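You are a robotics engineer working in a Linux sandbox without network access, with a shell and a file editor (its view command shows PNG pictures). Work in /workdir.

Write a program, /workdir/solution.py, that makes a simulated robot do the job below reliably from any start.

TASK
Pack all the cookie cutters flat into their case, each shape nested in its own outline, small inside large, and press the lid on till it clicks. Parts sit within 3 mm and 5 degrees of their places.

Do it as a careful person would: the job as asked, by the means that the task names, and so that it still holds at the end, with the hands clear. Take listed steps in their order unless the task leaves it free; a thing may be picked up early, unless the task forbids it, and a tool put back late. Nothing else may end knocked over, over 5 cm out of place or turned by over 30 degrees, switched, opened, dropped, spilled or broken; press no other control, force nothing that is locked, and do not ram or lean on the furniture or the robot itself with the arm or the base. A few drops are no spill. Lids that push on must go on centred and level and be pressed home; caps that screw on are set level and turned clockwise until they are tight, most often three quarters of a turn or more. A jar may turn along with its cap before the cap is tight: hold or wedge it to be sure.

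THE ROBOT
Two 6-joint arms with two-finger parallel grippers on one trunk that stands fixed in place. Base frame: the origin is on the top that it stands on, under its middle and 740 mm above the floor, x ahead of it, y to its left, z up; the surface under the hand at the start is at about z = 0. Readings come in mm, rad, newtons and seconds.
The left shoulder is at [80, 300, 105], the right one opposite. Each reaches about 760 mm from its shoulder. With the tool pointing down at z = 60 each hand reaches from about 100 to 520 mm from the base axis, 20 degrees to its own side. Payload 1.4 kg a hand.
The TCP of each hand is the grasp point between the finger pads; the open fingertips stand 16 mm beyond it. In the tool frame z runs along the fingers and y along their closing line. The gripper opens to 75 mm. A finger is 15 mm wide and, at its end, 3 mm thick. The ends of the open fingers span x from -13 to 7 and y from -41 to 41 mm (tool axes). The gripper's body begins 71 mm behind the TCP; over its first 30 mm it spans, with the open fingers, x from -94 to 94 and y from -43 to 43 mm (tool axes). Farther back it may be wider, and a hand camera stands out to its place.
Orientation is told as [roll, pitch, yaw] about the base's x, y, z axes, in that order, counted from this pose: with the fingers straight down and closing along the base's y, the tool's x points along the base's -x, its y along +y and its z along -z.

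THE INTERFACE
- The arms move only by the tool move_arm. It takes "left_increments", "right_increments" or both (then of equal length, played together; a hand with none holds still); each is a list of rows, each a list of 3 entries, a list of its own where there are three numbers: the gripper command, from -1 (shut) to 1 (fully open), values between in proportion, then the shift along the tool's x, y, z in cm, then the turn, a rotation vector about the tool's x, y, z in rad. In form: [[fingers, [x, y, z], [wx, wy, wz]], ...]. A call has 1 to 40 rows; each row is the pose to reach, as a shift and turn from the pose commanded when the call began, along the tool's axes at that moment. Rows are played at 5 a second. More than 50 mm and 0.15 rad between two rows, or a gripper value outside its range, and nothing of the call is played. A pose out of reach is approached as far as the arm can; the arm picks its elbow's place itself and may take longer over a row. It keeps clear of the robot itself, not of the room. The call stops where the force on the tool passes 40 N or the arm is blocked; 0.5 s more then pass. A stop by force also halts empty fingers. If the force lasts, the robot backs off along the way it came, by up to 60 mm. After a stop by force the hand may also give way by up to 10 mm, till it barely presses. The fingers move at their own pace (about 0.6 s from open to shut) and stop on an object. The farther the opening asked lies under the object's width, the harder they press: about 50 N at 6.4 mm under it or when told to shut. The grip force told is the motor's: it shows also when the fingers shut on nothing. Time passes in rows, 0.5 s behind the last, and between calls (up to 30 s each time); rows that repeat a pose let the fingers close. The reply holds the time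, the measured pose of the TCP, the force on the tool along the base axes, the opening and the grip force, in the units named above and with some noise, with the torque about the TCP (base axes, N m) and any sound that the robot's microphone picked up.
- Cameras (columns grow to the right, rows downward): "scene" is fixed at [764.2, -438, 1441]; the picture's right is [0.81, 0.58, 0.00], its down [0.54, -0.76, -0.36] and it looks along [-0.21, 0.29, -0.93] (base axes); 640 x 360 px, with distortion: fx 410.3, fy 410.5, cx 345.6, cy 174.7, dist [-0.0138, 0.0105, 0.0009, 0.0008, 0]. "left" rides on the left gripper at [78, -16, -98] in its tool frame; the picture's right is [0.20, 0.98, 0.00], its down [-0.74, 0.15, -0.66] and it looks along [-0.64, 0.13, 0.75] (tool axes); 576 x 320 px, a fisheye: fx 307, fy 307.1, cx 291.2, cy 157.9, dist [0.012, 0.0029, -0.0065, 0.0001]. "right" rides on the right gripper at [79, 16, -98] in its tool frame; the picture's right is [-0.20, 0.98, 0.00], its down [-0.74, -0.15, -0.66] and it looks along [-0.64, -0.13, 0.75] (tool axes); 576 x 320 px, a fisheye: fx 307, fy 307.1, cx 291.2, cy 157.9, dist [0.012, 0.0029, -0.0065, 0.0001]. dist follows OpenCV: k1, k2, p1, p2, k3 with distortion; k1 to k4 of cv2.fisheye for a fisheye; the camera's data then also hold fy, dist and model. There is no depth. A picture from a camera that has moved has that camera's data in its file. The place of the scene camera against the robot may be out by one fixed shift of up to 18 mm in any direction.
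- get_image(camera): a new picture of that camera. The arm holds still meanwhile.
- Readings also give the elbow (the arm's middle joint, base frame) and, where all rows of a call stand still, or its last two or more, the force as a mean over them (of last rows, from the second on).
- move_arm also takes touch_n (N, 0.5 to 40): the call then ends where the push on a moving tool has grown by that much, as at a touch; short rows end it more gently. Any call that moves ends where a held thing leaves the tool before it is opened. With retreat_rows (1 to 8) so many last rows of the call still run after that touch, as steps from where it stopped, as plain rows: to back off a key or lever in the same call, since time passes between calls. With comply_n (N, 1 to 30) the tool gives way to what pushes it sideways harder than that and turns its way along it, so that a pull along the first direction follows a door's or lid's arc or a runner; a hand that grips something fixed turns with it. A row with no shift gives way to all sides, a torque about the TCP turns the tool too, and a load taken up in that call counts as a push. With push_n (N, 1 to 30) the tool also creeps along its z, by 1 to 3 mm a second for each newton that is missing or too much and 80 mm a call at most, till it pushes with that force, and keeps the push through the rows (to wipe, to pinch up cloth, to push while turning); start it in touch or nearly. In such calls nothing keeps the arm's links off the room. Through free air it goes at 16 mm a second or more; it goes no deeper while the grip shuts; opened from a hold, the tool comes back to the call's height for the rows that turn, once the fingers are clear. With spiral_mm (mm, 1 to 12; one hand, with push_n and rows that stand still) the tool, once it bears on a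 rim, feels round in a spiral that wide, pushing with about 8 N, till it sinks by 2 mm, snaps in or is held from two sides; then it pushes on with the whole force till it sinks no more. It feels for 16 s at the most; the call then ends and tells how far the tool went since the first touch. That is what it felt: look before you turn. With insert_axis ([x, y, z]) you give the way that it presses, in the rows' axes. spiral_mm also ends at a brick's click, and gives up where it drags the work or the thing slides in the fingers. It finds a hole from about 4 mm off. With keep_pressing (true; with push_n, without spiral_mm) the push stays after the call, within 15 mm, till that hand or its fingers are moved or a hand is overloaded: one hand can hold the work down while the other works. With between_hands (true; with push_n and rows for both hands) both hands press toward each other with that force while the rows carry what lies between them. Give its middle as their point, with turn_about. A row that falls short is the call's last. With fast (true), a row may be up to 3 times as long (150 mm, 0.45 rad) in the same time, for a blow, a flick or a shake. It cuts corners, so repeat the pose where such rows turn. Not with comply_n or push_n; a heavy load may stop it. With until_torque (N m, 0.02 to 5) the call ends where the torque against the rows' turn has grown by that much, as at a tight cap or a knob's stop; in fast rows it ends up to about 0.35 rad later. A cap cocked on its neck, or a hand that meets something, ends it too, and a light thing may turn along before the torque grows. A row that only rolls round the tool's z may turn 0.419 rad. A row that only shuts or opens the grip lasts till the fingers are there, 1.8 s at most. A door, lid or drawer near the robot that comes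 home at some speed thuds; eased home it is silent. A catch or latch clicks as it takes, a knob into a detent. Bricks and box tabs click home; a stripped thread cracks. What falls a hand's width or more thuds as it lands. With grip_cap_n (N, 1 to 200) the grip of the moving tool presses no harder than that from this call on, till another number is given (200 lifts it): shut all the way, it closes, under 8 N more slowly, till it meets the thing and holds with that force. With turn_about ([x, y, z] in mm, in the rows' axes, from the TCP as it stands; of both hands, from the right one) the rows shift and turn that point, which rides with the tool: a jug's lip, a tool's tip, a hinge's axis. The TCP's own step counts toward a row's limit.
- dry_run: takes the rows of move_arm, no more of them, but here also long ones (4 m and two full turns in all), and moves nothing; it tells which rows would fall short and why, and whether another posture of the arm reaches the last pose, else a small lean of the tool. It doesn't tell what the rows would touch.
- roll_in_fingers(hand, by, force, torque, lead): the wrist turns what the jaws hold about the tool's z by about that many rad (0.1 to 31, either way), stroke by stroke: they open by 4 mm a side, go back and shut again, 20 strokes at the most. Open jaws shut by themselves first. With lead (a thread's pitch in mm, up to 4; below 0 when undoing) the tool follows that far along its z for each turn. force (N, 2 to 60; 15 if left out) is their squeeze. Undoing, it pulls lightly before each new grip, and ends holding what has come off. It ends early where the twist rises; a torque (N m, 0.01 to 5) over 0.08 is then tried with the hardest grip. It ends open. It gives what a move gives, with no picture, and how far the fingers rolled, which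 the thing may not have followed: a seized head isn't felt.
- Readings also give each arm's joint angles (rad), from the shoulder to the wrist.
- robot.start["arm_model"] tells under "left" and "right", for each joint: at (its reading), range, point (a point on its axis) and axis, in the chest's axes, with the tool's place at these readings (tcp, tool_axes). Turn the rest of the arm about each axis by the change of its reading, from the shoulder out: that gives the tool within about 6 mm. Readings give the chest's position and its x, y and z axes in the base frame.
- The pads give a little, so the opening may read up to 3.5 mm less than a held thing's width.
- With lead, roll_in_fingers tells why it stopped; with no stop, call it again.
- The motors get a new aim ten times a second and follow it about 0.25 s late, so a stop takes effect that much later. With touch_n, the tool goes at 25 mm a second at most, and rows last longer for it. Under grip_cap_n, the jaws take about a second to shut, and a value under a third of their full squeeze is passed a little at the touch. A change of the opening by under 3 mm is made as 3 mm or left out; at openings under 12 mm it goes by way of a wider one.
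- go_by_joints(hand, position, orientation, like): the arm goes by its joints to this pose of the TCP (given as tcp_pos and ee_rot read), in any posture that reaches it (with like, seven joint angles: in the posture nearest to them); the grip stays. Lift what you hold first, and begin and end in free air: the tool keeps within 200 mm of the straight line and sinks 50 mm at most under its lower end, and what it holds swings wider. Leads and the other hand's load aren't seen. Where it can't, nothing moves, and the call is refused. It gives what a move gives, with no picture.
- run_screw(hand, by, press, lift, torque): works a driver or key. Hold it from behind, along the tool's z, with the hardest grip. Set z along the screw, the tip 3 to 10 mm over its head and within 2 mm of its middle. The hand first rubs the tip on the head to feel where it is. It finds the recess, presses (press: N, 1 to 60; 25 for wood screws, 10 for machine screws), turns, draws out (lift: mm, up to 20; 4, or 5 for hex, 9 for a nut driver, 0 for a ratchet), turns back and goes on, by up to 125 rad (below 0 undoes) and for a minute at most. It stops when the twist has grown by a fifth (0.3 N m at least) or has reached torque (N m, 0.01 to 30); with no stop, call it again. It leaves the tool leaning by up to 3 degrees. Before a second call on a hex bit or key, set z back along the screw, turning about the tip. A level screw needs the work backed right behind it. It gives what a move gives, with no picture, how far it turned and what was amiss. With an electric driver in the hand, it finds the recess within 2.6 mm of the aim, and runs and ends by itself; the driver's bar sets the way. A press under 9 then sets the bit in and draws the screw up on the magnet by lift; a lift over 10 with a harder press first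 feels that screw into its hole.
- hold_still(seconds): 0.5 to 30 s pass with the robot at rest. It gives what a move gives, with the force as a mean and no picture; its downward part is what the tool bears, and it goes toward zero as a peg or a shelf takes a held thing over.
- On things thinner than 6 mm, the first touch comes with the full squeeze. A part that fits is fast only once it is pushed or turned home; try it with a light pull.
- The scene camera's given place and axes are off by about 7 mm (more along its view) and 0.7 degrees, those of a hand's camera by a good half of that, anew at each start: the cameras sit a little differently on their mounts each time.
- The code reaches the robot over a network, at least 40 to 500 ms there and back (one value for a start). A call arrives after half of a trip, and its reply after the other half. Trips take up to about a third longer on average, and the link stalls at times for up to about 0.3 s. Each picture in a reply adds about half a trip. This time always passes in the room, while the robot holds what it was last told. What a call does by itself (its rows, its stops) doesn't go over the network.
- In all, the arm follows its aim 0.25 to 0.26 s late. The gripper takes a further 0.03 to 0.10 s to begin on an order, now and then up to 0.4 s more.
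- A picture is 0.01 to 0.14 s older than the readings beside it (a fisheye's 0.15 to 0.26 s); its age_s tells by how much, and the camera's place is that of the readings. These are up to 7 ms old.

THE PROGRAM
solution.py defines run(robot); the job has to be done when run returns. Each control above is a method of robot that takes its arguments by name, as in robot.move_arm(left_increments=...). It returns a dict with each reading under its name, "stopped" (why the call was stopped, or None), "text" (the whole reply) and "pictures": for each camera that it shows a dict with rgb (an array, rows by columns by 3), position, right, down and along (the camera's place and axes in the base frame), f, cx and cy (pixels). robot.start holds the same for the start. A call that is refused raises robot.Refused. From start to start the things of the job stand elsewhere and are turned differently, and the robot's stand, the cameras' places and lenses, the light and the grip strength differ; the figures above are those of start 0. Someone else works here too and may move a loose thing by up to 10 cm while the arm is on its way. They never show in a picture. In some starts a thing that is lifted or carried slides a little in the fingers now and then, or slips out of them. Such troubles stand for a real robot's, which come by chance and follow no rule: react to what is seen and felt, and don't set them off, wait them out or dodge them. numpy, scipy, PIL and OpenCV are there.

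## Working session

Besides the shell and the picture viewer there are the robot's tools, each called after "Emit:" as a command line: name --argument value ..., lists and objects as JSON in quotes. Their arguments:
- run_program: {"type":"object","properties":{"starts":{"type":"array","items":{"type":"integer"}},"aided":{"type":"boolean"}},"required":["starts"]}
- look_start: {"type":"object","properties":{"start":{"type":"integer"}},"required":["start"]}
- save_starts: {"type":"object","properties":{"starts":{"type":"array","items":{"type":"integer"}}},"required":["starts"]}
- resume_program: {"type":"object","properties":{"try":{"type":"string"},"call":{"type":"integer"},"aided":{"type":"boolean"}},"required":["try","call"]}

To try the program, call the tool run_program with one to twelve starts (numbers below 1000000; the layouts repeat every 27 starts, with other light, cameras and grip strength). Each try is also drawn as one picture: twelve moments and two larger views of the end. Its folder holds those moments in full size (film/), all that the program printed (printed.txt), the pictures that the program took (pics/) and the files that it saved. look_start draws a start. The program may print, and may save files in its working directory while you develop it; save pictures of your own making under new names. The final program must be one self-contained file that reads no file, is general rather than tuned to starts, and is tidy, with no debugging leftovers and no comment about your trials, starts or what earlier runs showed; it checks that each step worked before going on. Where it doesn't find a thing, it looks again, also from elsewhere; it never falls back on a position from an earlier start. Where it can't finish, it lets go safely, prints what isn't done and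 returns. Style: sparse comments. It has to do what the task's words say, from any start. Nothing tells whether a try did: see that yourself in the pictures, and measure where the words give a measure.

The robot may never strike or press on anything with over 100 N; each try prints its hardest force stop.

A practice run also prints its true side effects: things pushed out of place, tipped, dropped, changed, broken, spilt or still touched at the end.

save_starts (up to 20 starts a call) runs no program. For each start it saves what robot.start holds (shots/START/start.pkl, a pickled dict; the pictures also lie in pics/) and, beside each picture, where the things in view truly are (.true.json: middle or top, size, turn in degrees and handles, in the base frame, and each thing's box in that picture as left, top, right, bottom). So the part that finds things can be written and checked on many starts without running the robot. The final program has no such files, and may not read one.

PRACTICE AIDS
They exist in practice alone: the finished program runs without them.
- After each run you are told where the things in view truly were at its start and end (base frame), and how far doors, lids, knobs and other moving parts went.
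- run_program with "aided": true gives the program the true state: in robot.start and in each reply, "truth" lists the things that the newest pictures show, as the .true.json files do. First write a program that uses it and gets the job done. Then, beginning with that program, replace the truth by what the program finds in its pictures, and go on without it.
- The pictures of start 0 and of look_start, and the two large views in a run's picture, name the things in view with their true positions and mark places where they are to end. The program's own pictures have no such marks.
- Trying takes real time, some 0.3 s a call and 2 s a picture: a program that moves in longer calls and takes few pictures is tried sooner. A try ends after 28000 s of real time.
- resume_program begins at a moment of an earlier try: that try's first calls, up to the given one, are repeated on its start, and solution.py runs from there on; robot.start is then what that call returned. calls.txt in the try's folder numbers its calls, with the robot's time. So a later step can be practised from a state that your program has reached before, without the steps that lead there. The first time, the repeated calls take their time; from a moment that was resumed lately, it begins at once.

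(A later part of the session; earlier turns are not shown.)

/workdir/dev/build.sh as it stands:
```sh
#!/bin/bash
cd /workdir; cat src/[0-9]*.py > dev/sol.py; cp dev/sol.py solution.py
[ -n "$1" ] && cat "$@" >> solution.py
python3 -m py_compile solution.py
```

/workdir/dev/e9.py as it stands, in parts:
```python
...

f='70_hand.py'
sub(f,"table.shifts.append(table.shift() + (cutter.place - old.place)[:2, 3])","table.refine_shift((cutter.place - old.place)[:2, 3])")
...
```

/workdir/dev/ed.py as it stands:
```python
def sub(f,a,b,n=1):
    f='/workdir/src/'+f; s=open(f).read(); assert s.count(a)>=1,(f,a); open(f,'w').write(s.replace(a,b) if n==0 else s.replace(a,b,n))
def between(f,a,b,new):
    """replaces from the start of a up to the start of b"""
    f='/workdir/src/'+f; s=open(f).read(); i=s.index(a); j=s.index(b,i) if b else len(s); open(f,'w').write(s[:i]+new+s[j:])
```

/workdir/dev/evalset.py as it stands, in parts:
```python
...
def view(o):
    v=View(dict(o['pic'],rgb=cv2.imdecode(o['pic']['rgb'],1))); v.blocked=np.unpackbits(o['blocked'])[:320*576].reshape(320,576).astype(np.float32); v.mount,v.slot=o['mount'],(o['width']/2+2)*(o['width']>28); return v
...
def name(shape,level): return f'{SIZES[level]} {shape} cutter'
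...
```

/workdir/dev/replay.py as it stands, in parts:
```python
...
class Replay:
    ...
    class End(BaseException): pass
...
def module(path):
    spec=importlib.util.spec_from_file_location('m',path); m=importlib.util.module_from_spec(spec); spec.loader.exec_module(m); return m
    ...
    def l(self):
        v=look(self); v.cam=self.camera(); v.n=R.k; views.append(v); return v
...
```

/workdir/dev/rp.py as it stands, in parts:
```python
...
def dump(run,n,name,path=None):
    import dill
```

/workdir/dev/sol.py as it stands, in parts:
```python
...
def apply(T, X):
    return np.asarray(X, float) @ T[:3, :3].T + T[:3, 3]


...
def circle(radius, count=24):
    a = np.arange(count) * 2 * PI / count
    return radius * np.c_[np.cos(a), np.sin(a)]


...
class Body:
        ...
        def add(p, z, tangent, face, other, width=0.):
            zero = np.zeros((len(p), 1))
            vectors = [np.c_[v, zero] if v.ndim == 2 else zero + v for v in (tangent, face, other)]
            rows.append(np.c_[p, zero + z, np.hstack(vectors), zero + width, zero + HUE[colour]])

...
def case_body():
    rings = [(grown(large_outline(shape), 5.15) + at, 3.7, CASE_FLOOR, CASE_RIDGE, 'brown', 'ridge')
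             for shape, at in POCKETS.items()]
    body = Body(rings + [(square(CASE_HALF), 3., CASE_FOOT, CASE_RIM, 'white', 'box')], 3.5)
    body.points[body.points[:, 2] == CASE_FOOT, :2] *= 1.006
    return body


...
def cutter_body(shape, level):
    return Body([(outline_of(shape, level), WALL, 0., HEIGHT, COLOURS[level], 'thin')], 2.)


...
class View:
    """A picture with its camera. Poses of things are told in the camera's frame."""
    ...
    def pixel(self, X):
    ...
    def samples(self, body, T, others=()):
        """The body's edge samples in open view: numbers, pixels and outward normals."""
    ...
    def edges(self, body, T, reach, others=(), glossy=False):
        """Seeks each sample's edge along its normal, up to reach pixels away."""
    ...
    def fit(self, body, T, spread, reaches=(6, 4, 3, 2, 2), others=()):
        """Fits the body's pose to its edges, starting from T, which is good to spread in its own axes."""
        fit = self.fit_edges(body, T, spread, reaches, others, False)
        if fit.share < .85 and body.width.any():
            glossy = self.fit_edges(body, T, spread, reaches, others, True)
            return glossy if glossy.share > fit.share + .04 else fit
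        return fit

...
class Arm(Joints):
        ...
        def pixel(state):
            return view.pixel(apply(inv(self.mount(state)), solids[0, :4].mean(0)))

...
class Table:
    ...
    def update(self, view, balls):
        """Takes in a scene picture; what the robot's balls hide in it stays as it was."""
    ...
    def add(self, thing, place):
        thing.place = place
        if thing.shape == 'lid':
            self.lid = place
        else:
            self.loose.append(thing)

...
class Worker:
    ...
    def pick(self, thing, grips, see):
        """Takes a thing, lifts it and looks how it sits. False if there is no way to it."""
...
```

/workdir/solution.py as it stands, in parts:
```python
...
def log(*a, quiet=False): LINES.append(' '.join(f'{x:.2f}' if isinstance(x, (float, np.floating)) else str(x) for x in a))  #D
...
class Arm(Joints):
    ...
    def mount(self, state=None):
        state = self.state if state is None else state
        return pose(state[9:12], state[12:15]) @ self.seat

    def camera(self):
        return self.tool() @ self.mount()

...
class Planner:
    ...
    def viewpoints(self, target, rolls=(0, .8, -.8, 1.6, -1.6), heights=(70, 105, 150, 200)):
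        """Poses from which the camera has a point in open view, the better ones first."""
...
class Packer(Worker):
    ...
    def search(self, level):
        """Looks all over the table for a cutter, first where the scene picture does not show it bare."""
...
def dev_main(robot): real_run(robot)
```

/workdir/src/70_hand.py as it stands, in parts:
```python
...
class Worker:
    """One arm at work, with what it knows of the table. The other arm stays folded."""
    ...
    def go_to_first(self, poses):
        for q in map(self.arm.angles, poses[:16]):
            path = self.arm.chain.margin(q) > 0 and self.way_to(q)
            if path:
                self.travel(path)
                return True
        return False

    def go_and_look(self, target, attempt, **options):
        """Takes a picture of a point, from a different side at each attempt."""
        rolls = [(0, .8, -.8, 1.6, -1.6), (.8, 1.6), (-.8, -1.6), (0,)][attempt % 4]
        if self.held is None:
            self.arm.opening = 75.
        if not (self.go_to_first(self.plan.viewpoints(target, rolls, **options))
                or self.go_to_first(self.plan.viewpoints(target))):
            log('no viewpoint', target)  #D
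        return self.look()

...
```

```bash
cd /workdir && cat src/62_plan.py; cat dev/harness.py dev/m1.py dev/score.py dev/rp.py
```

```text
# ---------------------------------------------------------------- what stands where

POLE = np.array([[15 - .28 * z, 0, z, 42 if z < 50 else 31] for z in range(0, 900, 20)])
PAD = pose((-2, 0, 12))
GRIP_HEIGHT = 14.


def hand_pose(x, y, z, yaw, tilt, roll=0.):
    """The tool with the middle of its pads at x, y, z, its fingers leaning toward the yaw."""
    return flat(x, y, yaw, z) @ pose(turn=(0, -tilt, 0)) @ flat(0, 0, roll) @ DOWN @ inv(PAD)


@functools.lru_cache(None)
def spans(shape, level):
    """Where the pads can go on a cutter's outside, closing along y, and the width there."""
    P = dense(outline_of(shape, level), 40)
    middle, first, count = {'star': (0, 0, 10), 'heart': (-2.64, PI / 4, 4),
                            'round': (0, 0, 24), 'square': (0, 0, 4)}[shape]
    found = []
    for yaw in first + np.arange(count) * 2 * PI / count:
        T = flat(0, middle, yaw)
        x, y = ((P - T[:2, 3]) @ T[:2, :2]).T
        y = y[np.abs(x) < 7.5]
        found.append((T @ flat(0, (y.max() + y.min()) / 2), y.max() - y.min()))
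    return found


@functools.lru_cache(None)
def bites(shape, level):
    """Where the pads can go on one wall, closing along x from its outside in, and its thickness under them."""
    P, found = outline_of(shape, level), []
    edges, inward = np.roll(P, -1, 0) - P, grown(P, -1) - P
    long = norm(edges) > 22
    for at, way in zip(np.r_[P, (P + edges / 2)[long]], np.r_[inward, edges[long, ::-1] * [-1, 1]]):
        T = flat(*at, np.arctan2(way[1], way[0]))
        x, y = ((np.r_[dense(P, 40), dense(grown(P, -WALL), 40)] - at) @ T[:2, :2]).T
        x = x[(np.abs(y) < 6.6) & (x < 15)]
        if np.ptp(x) < 6.5:
            found.append((T @ flat(x.min(), 0), np.ptp(x)))
    return found


@functools.lru_cache(None)
def hand_points(side, width):
    """Points on the hand in the tool's frame, each with the room that it wants."""
    rows = []
    for z in (16, 11, 6, 0, -7, -15, -26, -38, -50, -64):
        back, front, thick = (np.interp(-z, -FINGER[:, 0], FINGER[:, k]) for k in (1, 2, 3))
        rows += [(x, way * (width / 2 + y), z, 2.5 + max(-z, 0) / 16)
                 for x in np.linspace(back, front, 3 + (z < -20) * 2) for y in (0, thick + .8) for way in (-1, 1)]
    rows += [(x, y, z, 6) for x in np.linspace(-94, 15, 7) for y in np.linspace(-43, 43, 5) for z in (-71, -101)
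             if abs(y) > 40 or x in (-94, 15)]
    aside = 17.5 if side == 'right' else -17.5
    return np.array(rows + [(86, aside, -107, 23), (55, aside / 2, -115, 18), (-44, 0, -130, 45), (-44, 0, -166, 45)])


class Grip:
    """A way to take a thing: its pose in the tool's frame before and after the fingers shut.

    The tool comes down at an offset, back, from the first of these. For a far cutter,
    foot is the place on its wall that the lower fingertip then creeps up to.
    """

    def __init__(self, cost, before, width, opening, after=None, back=np.eye(4), foot=None):
        self.cost, self.width, self.opening, self.back, self.foot = cost, width, min(opening, 75.), back, foot
        self.open, self.shut = before, before if after is None else after


def best_first(grips):
    return sorted((grip for grip in grips if grip.cost < np.inf), key=lambda grip: grip.cost)[:30]


class Cutter:
    """A cutter; its shape is known once a hand's camera has seen it."""

    def __init__(self, level, place, shape=None):
        self.level, self.place, self.shape, self.faulty = level, place, shape, False

    @property
    def body(self):
        return cutter_body(self.shape, self.level)

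    @property
    def outline(self):
        return outline_of(self.shape, self.level)

    @property
    def radius(self):
        return norm(self.outline).max() if self.shape else 39 - 4.5 * self.level

    def __str__(self):
        return f'{SIZES[self.level]} {self.shape or COLOURS[self.level]} cutter'


class Lid:
    shape, radius = 'lid', LID_HALF * 2 ** .5
    outline = dense(square(LID_HALF), 8)

    def __init__(self, place):
        self.place, self.body = place, lid_body()

    def __str__(self):
        return 'lid'


class Table:
    """The things on the table. Packed cutters are told in the case's frame, from the innermost on."""

    def __init__(self, arms):
        self.case = self.lid = self.top = self.overhang = None
        self.loose, self.nests = [], {shape: [] for shape in POCKETS}
        self.shifts, self.trust, self.empty_spots = [], {'case': .35, 'lid': .35}, []
        self.in_reach = np.min([norm(GRID - arm.chain.base[:2]) for arm in arms], 0) < np.where(GRID[..., 0] > -90, 850, 0)
        self.bare, self.open_air = np.zeros((2, *GRID.shape[:2]), bool)
        for arm in arms:
            self.open_air[cell(apply(arm.tool(), hand_points(arm.side, 75)[:, :3])[:, :2])] = True
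            self.open_air[cell(arm.chain.base[:2] + square(45))] = True

    def shift(self):
        """How far the scene camera stands off its told place, as the working arm sees it."""
        return np.median(self.shifts, axis=0) if self.shifts else np.zeros(2)

    def shift_by(self, step):
        self.shifts = [self.shift() + step]
        self.lid = None if self.lid is None else flat(*step) @ self.lid
        for cutter in self.loose + self.empty_spots:
            cutter.place, cutter.shape = flat(*step) @ cutter.place, None

    def refine_shift(self, miss):
        before = self.shift()
        self.shifts.append(before + miss)
        self.lid = None if self.lid is None else flat(*self.shift() - before) @ self.lid

    def covers(self, xy, margin=0.):
        covered = np.zeros(xy.shape[:-1], bool)
        for place, half in ((self.lid, LID_HALF), (self.case, CASE_HALF)):
            if place is not None:
                covered |= in_square(xy, place, half + margin)
        return covered

    def update(self, view, balls):
        """Takes in a scene picture; what the robot's balls hide in it stays as it was."""
        top = self.top = TopView(view, flat(*self.shift()) @ view.told, balls)
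        outside = cv2.distanceTransform(np.uint8(~convex(top.top | self.open_air)), cv2.DIST_L2, 3) * CELL
        self.overhang = outside * np.where(top.shown, 1, .6)
        for name, (place, share) in (('lid', top.lid), ('case', top.case)):
            known = getattr(self, name)
            if share > self.trust[name]:
                self.trust[name] = min(share, .68)
                if known is None:
                    setattr(self, name, place)
                elif norm((place - known)[:2, 3]) > 35:
                    log('scene moves', name, share, place[:2, 3], known[:2, 3])  #D
                    setattr(self, name, flat(*place[:2, 3], yaw_of(known) + wrap(yaw_of(place) - yaw_of(known), PI / 2)))
        if self.shifts:
            self.bare = np.where(top.hidden, self.bare, top.bare)
            self.list_cutters(top.cutters(self.covers(GRID, 12) | ~self.in_reach))

    def list_cutters(self, spots):
        empty, kept = morph(self.top.bare, cv2.MORPH_ERODE, 30) & ~self.top.hidden, []
        for cutter in self.loose:
            at = cutter.place[:2, 3]
            same = [spot for spot in spots if spot[0] == cutter.level and norm(spot[1] - at) < 36]
            if same and not cutter.shape:
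                cutter.place = flat(*same[0][1])
            spots = [spot for spot in spots if all(spot is not other for other in same)]
            if same or not empty[cell(at)]:
                kept.append(cutter)
        kept += [Cutter(level, flat(*xy)) for level, xy in spots
                 if not any(c.level == level and norm(c.place[:2, 3] - xy) < 25 for c in self.empty_spots)]
        self.loose = [cutter for cutter in kept if self.missing(cutter.level)]

    def add(self, thing, place):
        thing.place = place
        if thing.shape == 'lid':
            self.lid = place
        else:
            self.loose.append(thing)

    def remove(self, thing):
        if thing.shape == 'lid':
            self.lid = None
        else:
            self.loose = [cutter for cutter in self.loose if cutter is not thing]

    def missing(self, level):
        """The shapes of that size that are still to be packed."""
        return [shape for shape, nest in self.nests.items()
                if (level < 3 or shape == 'round') and all(cutter.level != level for cutter in nest)]

    def due(self, cutter):
        """Whether all the smaller ones of its shape are well packed."""
        return not (any(cutter.shape in self.missing(level) for level in range(cutter.level + 1, 4))
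                    or any(inner.faulty for inner in self.nests[cutter.shape]))

    def unpack(self, shape):
        """Counts the outermost cutter of a nest as loose again."""
        cutter = self.nests[shape].pop()
        cutter.faulty = False
        self.add(cutter, self.case @ cutter.place)
        return cutter

    def seat(self, shape, turns=0):
        return flat(*POCKETS[shape], turns * 2 * PI / SYMMETRY[shape], CASE_FLOOR)

    def under(self, cutter, place):
        """The cutter and what it surrounds at that place."""
        inside = [c for c in self.loose if c.level > cutter.level and norm((c.place - place)[:2, 3]) < 8]
        in_pocket = norm((place - self.case @ self.seat(cutter.shape))[:2, 3]) < 8
        return [cutter] + inside + [cutter.shape] * int(in_pocket)

    def room(self, X, skip=()):
        """How far points stay from the table and from the things on it."""
        z = X[:, 2]
        discs = [(*c.place[:2, 3], c.radius, c.place[2, 3] + HEIGHT) for c in self.loose if c not in skip]
        discs += [(*(self.case @ nest[-1].place)[:2, 3], nest[-1].radius, CASE_FLOOR + HEIGHT)
                  for shape, nest in self.nests.items() if nest and shape not in skip]
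        room = z + 1000 * ('table' in skip)
        if 'case' not in skip:
            out = np.abs(apply(inv(self.case), X)[:, :2]).max(1) - CASE_HALF
            room = np.min([room, np.maximum(np.abs(out + 1.5) - 1.5, z - CASE_RIM), np.maximum(out, z - CASE_RIDGE + 2)], 0)
        if self.lid is not None and 'lid' not in skip:
            out = np.abs(apply(inv(self.lid), X)[:, :2]).max(1) - LID_HALF
            room = np.minimum(room, np.maximum(out, z - self.lid[2, 3] - LID_TOP))
            if 'knob' not in skip:
                discs.append((*self.lid[:2, 3], KNOB_RADIUS, self.lid[2, 3] + KNOB_TOP))
        if discs:
            x, y, radius, top = np.array(discs).T
            room = np.minimum(room, np.maximum(np.hypot(X[:, :1] - x, X[:, 1:2] - y) - radius, X[:, 2:] - top).min(1))
        return room


class Planner:
    """Rates poses of the working arm and finds ways between them."""

    TRAVEL_HEIGHT = 52.

    def __init__(self, arm, idle, table):
        self.arm, self.idle, self.table = arm, idle, table
        self.shunned = []
        self.carry()

    def carry(self, grasp=np.eye(4), outline=np.zeros((0, 2))):
        self.load = np.c_[apply(grasp, np.c_[outline, outline[:, 0] * 0]), outline[:, 0] * 0 + 5]

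    def polar(self, xy):
        d = xy - self.arm.chain.base[:2]
        return np.arctan2(d[1], d[0]), norm(d)

    def points(self, T, width):
        P = np.vstack([hand_points(self.arm.side, round(width)), self.load])
        return apply(T, P[:, :3]), P[:, 3]

    def clear_of_robot(self, q, X, want):
        """How far the arm stays from the pole, the other arm and its own foot."""
        tall = np.vstack([POLE, self.idle.balls(self.idle.q)])
        P = np.vstack([np.c_[X, want][want > 4], self.arm.balls(q).reshape(7, 7, 4)[:, 2:4].reshape(-1, 4)])
        tall = tall[norm(tall[:, :3] - X[0]) < 480]
        room = (norm(P[:, None, :3] - tall[:, :3]) - P[:, 3:] - tall[:, 3]).min(initial=99)
        off = X - self.arm.chain.base * [1, 1, 0]
        column = np.maximum(norm(off[:, :2]) - 45, X[:, 2] - 150)
        plate = np.maximum((np.abs(off[:, :2]) - [36, 100]).max(1), X[:, 2] - 20)
        return min(room, (np.minimum(column, plate) - want).min())

    def clearance(self, q):
        return self.clear_of_robot(q, *self.points(self.arm.tool(q), 75))

    def rate(self, T, width, skip=(), least=.04):
        """The cost of a pose of the tool: infinite where it is out of reach or the hand would touch something."""
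        margin = self.arm.margin(T)
        if margin < least:
            return np.inf
        q, (X, want) = self.arm.angles(T), self.points(T, width)
        hand = slice(len(X) - len(self.load))
        room, clear = (self.table.room(X[hand], skip) - want[hand]).min(), self.clear_of_robot(q, X, want)
        if min(room, clear) < 0:
            return np.inf
        stretch = ramp(FOREARM_BEND - q[2], -.7, -.2)
        failures = sum(norm(T[:3, 3] - S[:3, 3]) < 25 and gap(T, S)[1] < .35 for S in self.shunned)
        return (2 * ramp(-margin, -.25, 0) ** 2 + 3 * stretch ** 2 + 2 / (1 + room) + 4 * ramp(-clear, -32, 0) ** 2
                + self.overhang(X) / 20 + 2 * failures)

    def rate_fine(self, T, width, skip):
        """The cost of a pose for fine work, which a stretched elbow spoils."""
        return self.rate(T, width, skip) + 3 * ramp(-self.arm.angles(T)[2], -1.4, -.9)

    def overhang(self, X):
        """How far points stand out beyond the table's edge, where there may be a wall."""
        return self.table.overhang[cell(X[:, :2])].max()

    def lifted(self, q, rise):
        """Straight up. A stretched elbow stays as it is, and the hand leans a little instead."""
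        chain, goal = self.arm.chain, raised(self.arm.tool(q), rise)
        if q[2] > FOREARM_BEND + .9:
            up = self.arm.angles(goal)
            if chain.margin(up) > .03:
                return up
        up = q.copy()
        for _ in range(2):
            miss = (inv(self.arm.tool(up)) @ goal)[:3, 3]
            up[[1, 3]] += np.linalg.lstsq(chain.jacobian(up)[:3, [1, 3]], miss, rcond=None)[0]
            up[3] = min(up[3], chain.high[3] - .02)
        return up

    def lowest(self, q):
        X, want = self.points(self.arm.tool(q), self.arm.width)
        return (X[:, 2] - np.maximum(want - 6, 0)).min()

    def climb(self, q):
        rise = self.TRAVEL_HEIGHT - self.lowest(q)
        return [q] + [self.lifted(q, h) for h in np.linspace(0, rise, int(rise / 12) + 2)[1:]] if rise > 2 else [q]

    def escapes(self, q):
        """Ways up to the travel height: straight, or else after a step away from the robot's own parts."""
        yield self.climb(q)[1:]
        for distance in (8, 16, 30):
            steps = [self.arm.angles(flat(*xy) @ self.arm.tool(q)) for xy in circle(distance, 8)]
            steps.sort(key=self.clearance, reverse=True)
            yield from (self.climb(step) for step in steps[:5] if self.arm.chain.margin(step) > 0)

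    def across(self, stops):
        """Joint angles that pass through the stops and stay level between them."""
        for a, b in zip(stops, stops[1:]):
            low = self.lowest(a), self.lowest(b)
            for s in np.linspace(0, 1, int(np.abs(b - a).max() / .1) + 2)[1:]:
                q = a + s * (b - a)
                yield self.lifted(q, low[0] + s * (low[1] - low[0]) - self.lowest(q)) if s < 1 else q

    def routes(self, start, goal):
        """Clear ways up, across and down; those that keep over the table come first."""
        up, down, spare = self.climb(start), self.climb(goal)[::-1], []
        allowed = 10 + max(self.overhang(self.points(self.arm.tool(q), 75)[0]) for q in (start, goal))
        least = min(0, self.clearance(up[-1]) - 3, self.clearance(down[0]) - 3)
        for between in itertools.chain([[]], self.detours(up[-1], down[0])):
            path, overhang = [], 0
            for q in self.across([up[-1]] + between + [down[0]]):
                X, want = self.points(self.arm.tool(q), 75)
                path.append(q)
                overhang = max(overhang, self.overhang(X))
                if self.arm.chain.margin(q) < 0 or self.clear_of_robot(q, X, want) < least:
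                    break
            else:
                if overhang < allowed:
                    yield up[1:] + path + down[1:]
                else:
                    spare.append((overhang, up[1:] + path + down[1:]))
        yield from (path for _, path in sorted(spare, key=lambda way: way[0]))

    def detours(self, a, b):
        """Stops for ways that keep nearer to the arm's foot or farther from it. A lid goes edge first, and tilted."""
        base, rolls, tilts = self.arm.chain.base[:2], (0, 1.5, -1.5), (0,)
        if len(self.load) == len(Lid.outline):
            x, y = (self.load[1] - self.load[0])[:2]
            rolls, tilts = wrap(np.arctan2(y, x), PI / 2) + np.array([0, 1, -1]) * PI / 2, (0, .3, .55)
        for tilt, z, radius, roll in itertools.product(tilts, (85, 130, 180, 250), (240, 160, 145, 130, 330), rolls):
            stops = [self.arm.angles(hand_pose(*base + radius * unit_at(q[0]), z, q[0], tilt, roll)) for q in (a, b)]
            if self.arm.chain.margin(stops[0]) > 0 and self.lowest(stops[0]) > self.TRAVEL_HEIGHT - 8:
                yield stops

    def viewpoints(self, target, rolls=(0, .8, -.8, 1.6, -1.6), heights=(70, 105, 150, 200)):
        """Poses from which the camera has a point in open view, the better ones first."""
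        swing, found = self.polar(target[:2])[0], []
        for roll, tilt, z, gaze in itertools.product(rolls, (0, .25, .5, .75, .95, -.3), heights, (.47, .62)):
            T = hand_pose(0, 0, z, swing, tilt, roll)
            eye, ray = apply(T, self.arm.seat[:3, 3]), T[:3, :3] @ [-np.sin(gaze), 0, np.cos(gaze)]
            distance = (target[2] - eye[2]) / ray[2]
            T[:2, 3] += (target - eye - distance * ray)[:2]
            if 0 < distance < 350:
                found.append(((distance / 150) ** 2 + 2 * max(np.arccos(-ray[2]) - .5, 0) + .4 * abs(roll) + .7 * abs(tilt), T))
        found = [(cost + self.rate(T, 75), T) for cost, T in found]
        return [T for cost, T in sorted(found, key=lambda f: f[0]) if cost < np.inf]

    def picks(self, cutter, place):
        """Grips across a cutter, the best first. Those that do not suit its pocket cost over 50."""
        tilts = np.array([-.6, -.45, -.3, -.15, 0, .15, .3, .42, .54, .64, .72, .79])
        if tilt_of(place) > 1:
            tilts = -np.array([.8, 1, 1.2, 1.4, 1.6])

        def costs(rate, at):
            skip = self.table.under(cutter, at)
            return np.array([[rate(at @ T @ hand_pose(0, 0, GRIP_HEIGHT, 0, tilt), min(width + 14, 75), skip)
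                              for tilt in tilts] for T, width in spans(cutter.shape, cutter.level)])

        pick = costs(self.rate, place) + 2 * np.abs(tilts)
        put = costs(self.rate_fine, self.table.case @ self.table.seat(cutter.shape))
        put += np.where(np.abs(tilts + .02) < .45, 3 * np.abs(tilts + .1), np.inf)
        kinds = len(put) // SYMMETRY[cutter.shape]
        cost = pick + np.minimum([put[k % kinds::kinds].min(0) for k in range(len(put))], 50)
        found = []
        for k, j in np.argwhere(np.isfinite(cost)):
            T, width = spans(cutter.shape, cutter.level)[k]
            found.append(Grip(cost[k, j], inv(T @ hand_pose(0, 0, GRIP_HEIGHT, 0, tilts[j])), width, width + 16))
        return best_first(found)

    def pinches(self, cutter):
        """Grips on one wall: from above, or for a far cutter with one finger over the other, which tips it up."""
        place, found = raised(cutter.place, max(-cutter.place[2, 3], 0)), []
        swing, lean, skip = self.polar(place[:2, 3])[0], tilt_of(place), self.table.under(cutter, place)
        for (wall, thick), side in itertools.product(bites(cutter.shape, cutter.level), (-1, 1)):
            for more_upright in np.arange(0, min(lean, .9) + .15, .3):
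                turn, opening = more_upright * unit(np.cross(UP, (place @ wall)[2, :3])), 14 + 14 * more_upright
                T, shut = (wall @ pose((thick / 2, 0, GRIP_HEIGHT + 2), w) @ hand_pose(0, 0, 0, side * PI / 2, 0)
                           for w in (turn, turn * [1, 0, 0]))
                cost = self.rate(place @ T, opening, skip) + thick / 2 - (place @ T)[2, 3] / 10 + 2 * more_upright
                found.append(Grip(cost, inv(T), thick, opening, inv(shut)))
            if abs(wrap(yaw_of(place @ wall) - swing)) > .9 or lean > .3:
                continue
            for tilt, roll in itertools.product(np.arange(.78, 1.26, .04), (0, .25)):
                sin, cos, height = np.sin(tilt), np.cos(tilt), 2.5 + 6 * roll
                depth = (HEIGHT - height) * cos - thick * sin
                opening = (HEIGHT - height) * sin + (thick + 8) * cos + 2.5
                T = pose(turn=(0, -tilt, 0)) @ DOWN @ flat(0, 0, side * (PI / 2 - roll))
                tips = apply(T, [(-1, way * opening / 2, 16) for way in (-1, 1)])
                foot, T = wall @ pose(height * UP), pose(-tips[tips[:, 2].argmin()]) @ T
                q = self.arm.angles(place @ foot @ T)
                cost = self.rate(raised(place @ foot @ T, 5), opening, skip) + 80 / np.clip(depth, 1, 10)
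                cost += 2 * tilt + 6 * roll + abs(q[5] - self.arm.q[5]) / 2 + 200 * max(.62 - q[2], 0)
                shut = wall @ pose((thick / 2, 0, HEIGHT + 16 - depth)) @ DOWN @ flat(0, 0, side * PI / 2)
                back = inv(T) @ pose((-8, 0, 6), (0, .04, 0)) @ T
                found.append(Grip(cost, inv(foot @ T), thick, opening, inv(shut), back, foot))
        return best_first(found)

    def lid_seats(self, tool):
        """The costs of putting the lid on in each of its four turns, with the tool at that pose on the lid."""
        seats = [self.table.case @ flat(0, 0, k * PI / 2, CASE_RIM) @ tool for k in range(4)]
        return np.array([max(self.rate(raised(T, rise), 32) for rise in (-10, 22)) for T in seats])

    def knob_grips(self, place):
        """Grips across the knob, the best first. Those that do not suit the case cost over 50."""
        swing, found = self.polar(place[:2, 3])[0] - yaw_of(place), []
        for roll, tilt in itertools.product(np.arange(-5, 6) * .3, (0, .15, .3, .42, .52, .62, .72, .8)):
            T = hand_pose(0, 0, KNOB_FOOT + 3, swing + roll, tilt) @ pose((0, 0, 8 - 4 * tilt))
            cost = self.rate(place @ T, 60, ['knob'], .07) + 4 * tilt + .3 * abs(roll)
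            if cost < np.inf:
                cost += min(self.lid_seats(T).min() / 2, 50) if tilt < .36 else 50
            found.append(Grip(cost, inv(T), 2 * KNOB_RADIUS, 60))
        return best_first(found)

    def knob_pinches(self, place):
        """Grips on the rim of a far knob, with one finger over it and the other under it, up against the stem."""
        (swing, reach), found = self.polar(place[:2, 3]), []
        # A far lid gets the benefit of the doubt until it is seen from close by.
        hoped = pose(np.r_[-7 * ramp(reach, 700, 760) * unit_at(swing), max(-place[2, 3], 0)]) @ place
        for tilt, side, turn, short in itertools.product((1.28, 1.32), (-1, 1), (0, .12, .24), (3, 7, 11)):
            T = (flat(0, 0, swing - yaw_of(place) - side * turn) @ pose((-short, 0, KNOB_FOOT + 4), (0, -tilt, 0))
                 @ DOWN @ flat(0, 0, side * PI / 2, -16))
            cost = self.rate(hoped @ T, 26, ['lid'], .025) + tilt + turn + short / 2
            found.append(Grip(cost, inv(T), 15, 26, back=pose(-32 * UP)))
        return best_first(found)

    def lane(self, place, grip, home):
        """Poses of the tool that slide the pinched lid toward home, or None."""
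        base, (swing, reach), found = self.arm.chain.base[:2], self.polar(place[:2, 3]), []
        outline = np.c_[Lid.outline, np.zeros(len(Lid.outline))]
        least = min(self.table.room(apply(place, outline), ['lid', 'table']).min() - 2, 14)
        allowed = self.overhang(apply(place, outline)) + 5
        for turn, radius in itertools.product(np.arange(-15, 16) * .06, np.arange(reach - 30, 450, -25)):
            places = [flat(*base + (reach + s * s * (radius - reach)) * unit_at(swing + s * turn), yaw_of(place) + s * turn)
                      for s in np.linspace(0, 1, 15)[1:]]
            swept, left = np.vstack([apply(T, outline) for T in places]), norm(places[-1][:2, 3] - home)
            room = self.table.room(swept, ['lid', 'table']).min()
            if room > least and self.overhang(swept) < allowed and left < norm(place[:2, 3] - home) - 20:
                found.append((60 / max(room, 5) + abs(turn) + max(left, 490) / 25 + 3 * (left > 630), places))
        for _, places in sorted(found, key=lambda f: f[0]):
            poses = [T @ inv(grip.shut) for T in places]
            if all(self.rate(T, grip.width, ['lid'], 0) < np.inf for T in poses):
                return poses
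        return None

import pickle, time, traceback
LOG=[]; LIMIT=900
class Spy:
    def __init__(s,robot): s.r=robot; s.start=robot.start; s.Refused=robot.Refused
    def __getattr__(s,name):
        def f(**kw):
            t=time.time()
            if len(LOG)>LIMIT: raise RuntimeError('call limit')
            try: r=getattr(s.r,name)(**kw)
            except s.Refused as e: LOG.append(dict(call=name,kw=kw,refused=str(e))); raise
            k=dict(r)
            if 'pictures' in k: k['pictures']={c:dict(p,rgb=cv2.imencode('.png',np.asarray(p['rgb']))[1]) for c,p in k['pictures'].items()}
            LOG.append(dict(call=name,kw=kw,r=k,dt=time.time()-t))
            if name=='get_image': log('#%d'%len(LOG),kw['camera'])
            return r
        return f
real_run=run
def run(robot):
    t=time.time()
    try: dev_main(Spy(robot))
    except Exception: log(traceback.format_exc()); print(traceback.format_exc()[-200:])
    finally:
        print('calls',len(LOG),'real',round(time.time()-t))
        if True:
            pickle.dump((robot.start,LOG),open('log.pkl','wb')); open('log.txt','w').write('\n'.join(LINES))
LIMIT=1600
def dev_main(robot): real_run(robot)
"""score.py RUN...: true offsets of the cutters (aided runs), last sight of each; bbox offsets taken out"""
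import pickle,sys,numpy as np
sys.path.insert(0,'/workdir/dev')
from sol import outline_of,SIZES
P={'star':(-45,45),'heart':(45,45),'round':(-45,-45),'square':(45,-45)}; S={'star':72,'heart':360,'round':1e-9,'square':90}
def mid(sh,l):
    p=outline_of(sh,l); return (p.max(0)+p.min(0))/2
def R(a): a=np.radians(a); return np.array([[np.cos(a),-np.sin(a)],[np.sin(a),np.cos(a)]])
def offset(n,t,case):
    sh=n.split()[1]; l=SIZES.index(n.split()[0])
    d=R(-case['yaw'])@(np.array(t['centre'][:2])-case['centre'][:2])-P[sh]-R(t['yaw']-case['yaw'])@mid(sh,l)
    return d,(t['yaw']-case['yaw']+S[sh]/2)%S[sh]-S[sh]/2,t['centre'][2],t['tilt']
if __name__=='__main__':
  for run in sys.argv[1:]:
    st,L=pickle.load(open(f'/workdir/runs/{run}/log.pkl','rb')); o={}; case=None
    for e in L:
        T={t['name']:t for t in e.get('r',{}).get('truth',[])}
        case=T.get('cookie cutter case',case)
        for n,t in T.items():
            if n.endswith('cutter') and case: o[n]=offset(n,t,case)
    print(run,'; '.join(f"{n[:2]}{n.split()[1][:2]} {np.hypot(*d):.1f}"+(f' {y:.0f}d' if abs(y)>1.5 else '')+(f' z{z} t{t}' if abs(z-19)>1 or t>1 else '') for n,(d,y,z,t) in sorted(o.items(),key=lambda k:k[0].split()[::-1])))
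import sys,pickle,numpy as np,cv2
from replay import *
def state(run,n,path=None):
    m=module(path or f'/workdir/runs/{run}/solution.py'); R=Replay(run,n); keep=[]
    init=m.Worker.__init__
    def spy(self,robot): keep.append(self); init(self,robot)
    m.Worker.__init__=spy
    look=m.Arm.look; views=[]
    def l(self,**kw):
        v=look(self,**kw); v.cam=self.camera(); v.n=R.k; views.append(v); del views[:-6]; return v
    m.Arm.look=l
    try: m.dev_main(R)
    except R.End: pass
    return m,keep[0],views
def dump(run,n,name,path=None):
    import dill
```

```bash
cd /workdir && cat > dev/strip.py <<'EOF'
"""strip.py: builds the final solution.py from src, without the dev lines"""
import glob,re,ast,py_compile
parts=[]
for f in sorted(glob.glob('/workdir/src/[0-9]*.py')):
    if '15_log' in f: continue
    t=''.join(l for l in open(f) if not l.rstrip().endswith('#D')).strip('\n')
    parts.append(t)
s='\n\n\n'.join(parts)+'\n'
s=re.sub(r'\n{4,}','\n\n\n',s)
assert not re.search(r'(?<![.\w])log\(',s)
open('/workdir/solution.py','w').write(s); py_compile.compile('/workdir/solution.py',doraise=True)
L=s.splitlines(); print(len(L),'lines; >120:',sum(len(l)>120 for l in L),'longest',max(map(len,L)))
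# unused names
tree=ast.parse(s)
loads={n.id for n in ast.walk(tree) if isinstance(n,ast.Name) and isinstance(n.ctx,ast.Load)}|{n.attr for n in ast.walk(tree) if isinstance(n,ast.Attribute) and isinstance(n.ctx,ast.Load)}
for n in ast.walk(tree):
    if isinstance(n,(ast.FunctionDef,ast.ClassDef)) and n.name not in loads and not n.name.startswith('__') and n.name!='run': print('unused def',n.name)
    if isinstance(n,ast.Attribute) and isinstance(n.ctx,ast.Store) and n.attr not in loads: print('unused attr',n.attr,n.lineno)
    if isinstance(n,ast.FunctionDef):
        st={m.id for m in ast.walk(n) if isinstance(m,ast.Name) and isinstance(m.ctx,ast.Store)}|{a.arg for a in n.args.args}
        ld={m.id for m in ast.walk(n) if isinstance(m,ast.Name) and isinstance(m.ctx,ast.Load)}
        u=st-ld-{'_','self'}
        if u: print('unused local',n.name,u)
for n in tree.body:
    if isinstance(n,ast.Assign):
        for m in ast.walk(n.targets[0]):
            if isinstance(m,ast.Name) and m.id not in loads: print('unused const',m.id)
EOF
python3 dev/strip.py; cat dev/dump_held.py dev/t100.py dev/t110.py dev/replay.py; ls dev/held | head -50; du -sh runs; df -h . | tail -1
```

```text
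"""dump_held.py RUN: replays and saves the views of held cutters over the case"""
import sys,pickle,time,numpy as np,cv2
from replay import *
run=sys.argv[1]; m=module(f'/workdir/runs/{run}/solution.py'); R=Replay(run); out=[]
def pack(view):
    d=dict(view.__dict__); d['rgb']=view.rgb.astype(np.uint8); d['blocked']=view.blocked.astype(np.uint8); return d
def base(self,view,case):
    return dict(run=run,n=R.k,view=pack(view),case=case,truth=R.L[R.k-1]['r'].get('truth'),nests={s:[(c.level,c.place.copy()) for c in n] for s,n in self.table.nests.items()},cam=self.arm.camera())
sh=m.Worker.see_held; seen={}
def see_held(self,view,case=None,known=True):
    before=self.sight; sh(self,view,case,known)
    if case is not None and self.held.shape!='lid':
        z=(m.inv(case)@self.sight)[2,3]-8; key=(self.held.shape,self.held.level,z>30,z>23)
        if key not in seen:
            seen[key]=1; out.append(dict(base(self,view,case),kind='held',shape=self.held.shape,level=self.held.level,before=before,sight=self.sight,z=z))
m.Worker.see_held=see_held
mn=m.Packer.measure_nest
def measure_nest(self,view,case,nest):
    off=mn(self,view,case,nest); out.append(dict(base(self,view,case),kind='nest',shape=nest[-1].shape,level=nest[-1].level)); return off
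m.Packer.measure_nest=measure_nest
def close(self): raise R.End()
m.Closer.close=close
t=time.time()
try: m.dev_main(R)
except R.End: pass
pickle.dump(out,open(f'/workdir/dev/held/{run}.pkl','wb')); print(run,len(out),R.k,round(time.time()-t))
from t96 import *
D={'star':-.18,'heart':-.14,'round':-.25,'square':.05}
S=[s for s in load() if s['kind']=='held' and s['z']>23]
b=m.case_body(); P0=b.points.copy(); P1=pickle.load(open('case_points.pkl','rb')); R={}
for s in S:
    v=view_of(s); f,e=refit(s,body(s['shape'],s['level'],D[s['shape']])); row=[e]
    o=others(s)[:-1]+[(m.cutter_body(s['shape'],s['level']),s['sight'])]
    b.points=P1
    for reaches in ((6,4,3,2,2),(6,4,4,3,3)):
        c=v.fit(b,s['case'],(15,15,15,.08,.08,.1),reaches,o); row.append((m.inv(c.place)@f.place)[2,3]-8-truth_z(s))
    b.points=P0
    R.setdefault((s['shape'],s['level']),[]).append(row)
for k in sorted(R): print(k,len(R[k]),np.nanmean(R[k],0),np.nanstd(R[k],0))
A=np.vstack(list(R.values())); print(np.sqrt(np.nanmean(A**2,0)))
import re,glob,sys,numpy as np
for pre in sys.argv[1:]:
    D={}
    for f in sorted(glob.glob(f'/workdir/runs/{pre}_*/log.txt')):
        name=''; d={}
        for l in open(f):
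            if l.startswith('take'): name=' '.join(l.split()[1:3])
            if l.startswith('held') and 'lid' not in name: d.setdefault(name,[]).append(float(l.split()[1]))
        for k,v in d.items(): D.setdefault(k,[]).append(np.median(v))
    print(pre,'; '.join(f'{k} {np.median(v):.2f}/{min(v):.2f}' for k,v in sorted(D.items())))
    print('  tiny',np.round(D['tiny round'],2))
"""python3 replay.py RUN [solution]: replays a run's replies through the present code"""
import sys,pickle,cv2,numpy as np,importlib.util
class Replay:
    replay=True
    class Refused(Exception): pass
    class End(BaseException): pass
    def __init__(s,run,until=None): s.start,s.L=pickle.load(open(f'/workdir/runs/{run}/log.pkl','rb')); s.k=0; s.until=until or len(s.L)
    def __getattr__(s,name):
        def f(**kw):
            if s.k>=s.until: raise s.End()
            e=s.L[s.k]; s.k+=1
            if e['call']!=name: print('DIVERGED at',s.k,e['call'],name); raise s.End()
            if 'refused' in e: raise s.Refused(e['refused'])
            return unpack(e['r'])
        return f
def unpack(r):
    r=dict(r)
    if 'pictures' in r: r['pictures']={c:dict(p,rgb=cv2.imdecode(p['rgb'],1)) for c,p in r['pictures'].items()}
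    return r
def module(path):
    spec=importlib.util.spec_from_file_location('m',path); m=importlib.util.module_from_spec(spec); spec.loader.exec_module(m); return m
def until(run,n,path=None):
    """state of the program just after call n"""
    m=module(path or f'/workdir/runs/{run}/solution.py'); R=Replay(run,n); keep=[]
    init=m.Worker.__init__
    def spy(self,robot): keep.append(self); init(self,robot)
    m.Worker.__init__=spy
    look=m.Arm.look; views=[]
    def l(self):
        v=look(self); v.cam=self.camera(); v.n=R.k; views.append(v); return v
    m.Arm.look=l
    try: m.dev_main(R)
    except R.End: pass
    except m.Trouble as e: print('trouble',e)
    return m,keep[0],views
041_start36.pkl
041_start40.pkl
041_start50.pkl
041_start52.pkl
042_start102.pkl
042_start108.pkl
042_start110.pkl
042_start116.pkl
042_start119.pkl
042_start120.pkl
042_start125.pkl
042_start134.pkl
042_start60.pkl
042_start69.pkl
12G	runs
/dev/vda        252G   14G   68G  17% /Traceback (most recent call last):
    code = loader.source_to_code(source_bytes, dfile or file,
                                 _optimize=optimize)
  File "<frozen importlib._bootstrap_external>", line 1087, in source_to_code
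  File "<frozen importlib._bootstrap>", line 488, in _call_with_frames_removed
  File "/workdir/solution.py", line 1577
    return self.look()
    ^^^^^^
IndentationError: expected an indented block after 'if' statement on line 1575

During handling of the above exception, another exception occurred:

Traceback (most recent call last):
  File "/workdir/dev/strip.py", line 11, in <module>
    open('/workdir/solution.py','w').write(s); py_compile.compile('/workdir/solution.py',doraise=True)
                                               ~~~~~~~~~~~~~~~~~~^^^^^^^^^^^^^^^^^^^^^^^^^^^^^^^^^^^^^
py_compile.PyCompileError: Sorry: IndentationError: expected an indented block after 'if' statement on line 1575 (solution.py, line 1577)
```

```bash
cd /workdir/dev && PYTHONPATH=. python3 - <<'EOF'
from ed import *
sub('70_hand.py','''        if not (self.go_to_first(self.plan.viewpoints(target, rolls, **options))
                or self.go_to_first(self.plan.viewpoints(target))):
            log('no viewpoint', target)  #D
''','''        if not self.go_to_first(self.plan.viewpoints(target, rolls, **options)):
            self.go_to_first(self.plan.viewpoints(target))
''')
EOF
cd .. && python3 dev/strip.py; cat dev/t96.py; ls runs | grep -E '^04[2-6]' | tr '\n' ' '
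cat > dev/dump_white.py <<'EOF'
"""dump_white.py RUN: replays and saves all views of the held tiny round"""
import sys,pickle,time,numpy as np,cv2
from replay import *
run=sys.argv[1]; m=module(f'/workdir/runs/{run}/solution.py'); R=Replay(run); out=[]
def pack(view):
    d=dict(view.__dict__); d['rgb']=view.rgb.astype(np.uint8); d['blocked']=view.blocked.astype(np.uint8); return d
sh=m.Worker.see_held
def see_held(self,view,case=None,known=True):
    if self.held.shape=='lid' or self.held.level<3 and self.table.nests['round']: raise R.End()
    d=dict(run=run,n=R.k,view=pack(view),case=case,truth=R.L[R.k-1]['r'].get('truth'),nests={s:[(c.level,c.place.copy()) for c in n] for s,n in self.table.nests.items()},cam=self.arm.camera(),before=self.sight,known=known,width=self.arm.width,mount=self.arm.mount(),sight=None)
    if self.held.level==3: out.append(d)
    sh(self,view,case,known); d['sight']=self.sight
m.Worker.see_held=see_held
t=time.time()
try: m.dev_main(R)
except R.End: pass
pickle.dump(out,open(f'/workdir/dev/white/{run}.pkl','wb')); print(run,len(out),R.k,round(time.time()-t))
EOF
mkdir -p dev/white; cd dev; ls ../runs | grep -E '^04[26]_' | xargs -P2 -n1 python3 dump_white.py 2>&1 | tail -30
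```

```text
2399 lines; >120: 24 longest 131
import sys,glob,pickle,numpy as np,cv2
from replay import module
np.set_printoptions(precision=2,suppress=True,linewidth=200)
m=module('/workdir/dev/sol.py')
def load():
    S=[]
    for f in sorted(glob.glob('/workdir/dev/held/*.pkl')): S+=pickle.load(open(f,'rb'))
    return S
def view_of(s):
    v=m.View.__new__(m.View); v.__dict__.update(s['view']); v.rgb=v.rgb.astype(np.float32); v.blocked=v.blocked.astype(np.float32); return v
def body(shape,level,d,wall=2.): return m.Body([(m.grown(m.outline_of(shape,level),d),wall,0.,m.HEIGHT,m.COLOURS[level],'thin')],2.)
def truth_z(s):
    t=[x for x in s['truth'] if x['name'].startswith(m.SIZES[s['level']]+' '+s['shape'])]
    return t[0]['centre'][2]-19 if t else np.nan
def others(s,skip_last=False):
    o=[]
    for sh,n in s['nests'].items():
        n=n[:-1] if skip_last and sh==s['shape'] else n[-1:]
        o+=[(m.cutter_body(sh,l),s['case']@p) for l,p in n]
    return o+[(m.case_body(),s['case'])]
def refit(s,b):
    v=view_of(s)
    if s['kind']=='held':
        f=v.fit(b,s['sight'],(4,4,4,.08,.08,.1),(4,3,2,2),others(s)); return f,(m.inv(s['case'])@f.place)[2,3]-8-truth_z(s)
    f=v.fit(b,s['case']@s['nests'][s['shape']][-1][1],(4,4,4,.1,.1,.1),(4,3,2,2),others(s,True)); return f,(m.inv(s['case'])@f.place)[2,3]-8
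if __name__=='__main__':
    S=load(); print(len(S))
    for shape in m.POCKETS:
        for level in range(4):
            for kind in ('held','nest'):
                T=[s for s in S if (s['shape'],s['level'],s['kind'])==(shape,level,kind) and (kind=='nest' or s['z']>23)]
                if not T: continue
                row=[]
                for d in (0,-.3):
                    b=body(shape,level,d); r=np.array([(f.share,e) for f,e in (refit(s,b) for s in T)]); r=r[(r[:,0]>.7)&(abs(r[:,1])<6)]
                    row.append(f'{r[:,0].mean():.2f} {r[:,1].mean():+.2f}±{r[:,1].std():.2f}')
                print(shape,level,kind,len(T),' | '.join(row))
042_start102 042_start105 042_start108 042_start110 042_start111 042_start116 042_start119 042_start120 042_start125 042_start134 042_start60 042_start69 043_start102 043_start28 044_start102 044_start28 045_start105 046_start107 046_start129 046_start130 046_start132 046_start138 046_start83 046_start87 046_start89 046_start91 046_start92 046_start96 046_start98 042_start108 5 71 10
042_start110 5 72 10
042_start111 5 71 10
042_start116 5 71 10
042_start120 5 75 10
042_start119 5 85 11
042_start125 4 75 11
Trying again: the tiny round cutter does not show in the fingers.
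042_start134 7 108 15
042_start60 5 76 10
Trying again: the tiny round cutter is not where it was.
042_start69 5 88 10
Trying again: the tiny round cutter does not show in the fingers.
046_start107 8 118 15
046_start129 5 119 12
046_start132 4 72 9
Trying again: the tiny round cutter does not show in the fingers.
Trying again: the tiny round cutter does not show in the fingers.
Trying again: the tiny round cutter does not show in the fingers.
046_start130 14 141 19
046_start138 5 71 10
Trying again: the tiny round cutter does not show in the fingers.
046_start83 6 85 11
Trying again: the tiny round cutter does not show in the fingers.
046_start87 5 74 12
046_start89 5 72 11
046_start91 4 75 10
046_start92 5 78 11
046_start96 5 74 11
046_start98 4 70 10
```

```bash
cd /workdir/dev && cat > t111.py <<'EOF'
import sys,glob,pickle,numpy as np,cv2
from replay import module
np.set_printoptions(precision=2,suppress=True,linewidth=200)
m=module('/workdir/dev/sol.py')
def load():
    S=[]
    for f in sorted(glob.glob('/workdir/dev/white/*.pkl')): S+=pickle.load(open(f,'rb'))
    return S
def view_of(s):
    v=m.View.__new__(m.View); v.__dict__.update(s['view']); v.rgb=v.rgb.astype(np.float32); v.blocked=v.blocked.astype(np.float32); return v
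def others(s):
    if s['case'] is None: return []
    return [(m.cutter_body(sh,l),s['case']@p) for sh,n in s['nests'].items() for l,p in n[-1:]]+[(m.case_body(),s['case'])]
def draw(s,T,z=4):
    v=view_of(s); b=m.cutter_body('round',3); i,uv,n=v.samples(b,T,others(s)); j,e,_,_=v.edges(b,T,2,others(s))
    c=v.pixel(m.apply(T,(0,0,11))).astype(int); x0,y0=c[0]-70,min(c[1]-65,320-130)
    im=cv2.resize(s['view']['rgb'][y0:y0+130,x0:x0+140,::-1],None,fx=z,fy=z,interpolation=cv2.INTER_CUBIC); raw=im.copy()
    E=dict(zip(j,e))
    for k,p,nn in zip(i,uv,n):
        ok=k in E and abs((E[k]-p)@nn)<.7
        cv2.circle(im,tuple((((p-[x0,y0])+.5)*z).astype(int).tolist()),2,(0,255,0) if ok else (0,0,255),-1)
    return raw,im
if __name__=='__main__':
    S=load(); b=m.cutter_body('round',3); R={}
    for s in S:
        f=view_of(s).fit(b,s['sight'] if s['sight'] is not None else s['before'],(4,4,4,.08,.08,.1),m.ROUGH,others(s)); s['f']=f
        R.setdefault(s['run'],[]).append(f.share)
    for k,v in R.items(): print(k,np.round(v,2))
    low=sorted(S,key=lambda s:s['f'].share); pick=[];seen=set()
    for s in low:
        if s['run'] not in seen and s['sight'] is not None: pick.append(s); seen.add(s['run'])
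    ims=[np.vstack(draw(s,s['f'].place,3)) for s in pick[:4]]
    cv2.imwrite('/workdir/dev/o.png',np.hstack(ims)); print([(s['run'],s['n'],round(s['f'].share,2)) for s in pick[:4]])
EOF
cd .. && dev/build.sh dev/harness.py dev/m1.py && cd dev && python3 t111.py
```

```text
042_start102 [0.7 0.4 0.5 0.6]
042_start105 [0.8 0.5 0.5 0.7]
042_start108 [0.8 0.5 0.5 0.5 0.6]
042_start110 [0.7 0.5 0.5 0.6 0.6]
042_start111 [0.7 0.4 0.5 0.5 0.6]
042_start116 [0.8 0.3 0.6 0.6 0.6]
042_start119 [0.7 0.4 0.6 0.5 0.7]
042_start120 [0.8 0.4 0.6 0.5 0.5]
042_start125 [0.7 0.5 0.5 0.6]
042_start134 [0.8 0.6 0.5 0.4 0.5 0.4 0.6]
042_start60 [0.7 0.7 0.7 0.7 0.6]
042_start69 [0.7 0.9 0.8 0.8 0.9]
046_start107 [0.8 0.8 0.4 0.4 0.4 0.4 0.4 0.4]
046_start129 [0.7 0.5 0.5 0.5 0.4]
046_start130 [0.9 0.8 0.5 0.5 0.4 0.4 0.4 0.4 0.6 0.6 0.8 0.7 0.7 0.7]
046_start132 [0.9 0.5 0.5 0.7]
046_start138 [0.6 0.5 0.6 0.5 0.5]
046_start83 [0.7 0.4 0.4 0.7 0.5 0.8]
046_start87 [0.5 0.5 0.6 0.7 0.7]
046_start89 [0.8 0.4 0.6 0.6 0.7]
046_start91 [0.8 0.5 0.6 0.6]
046_start92 [0.6 0.4 0.5 0.5 0.6]
046_start96 [0.8 0.3 0.5 0.5 0.7]
046_start98 [0.7 0.4 0.4 0.6]
[('046_start96', 48, 0.28), ('042_start116', 46, 0.34), ('046_start89', 46, 0.39), ('046_start107', 94, 0.4)]
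```

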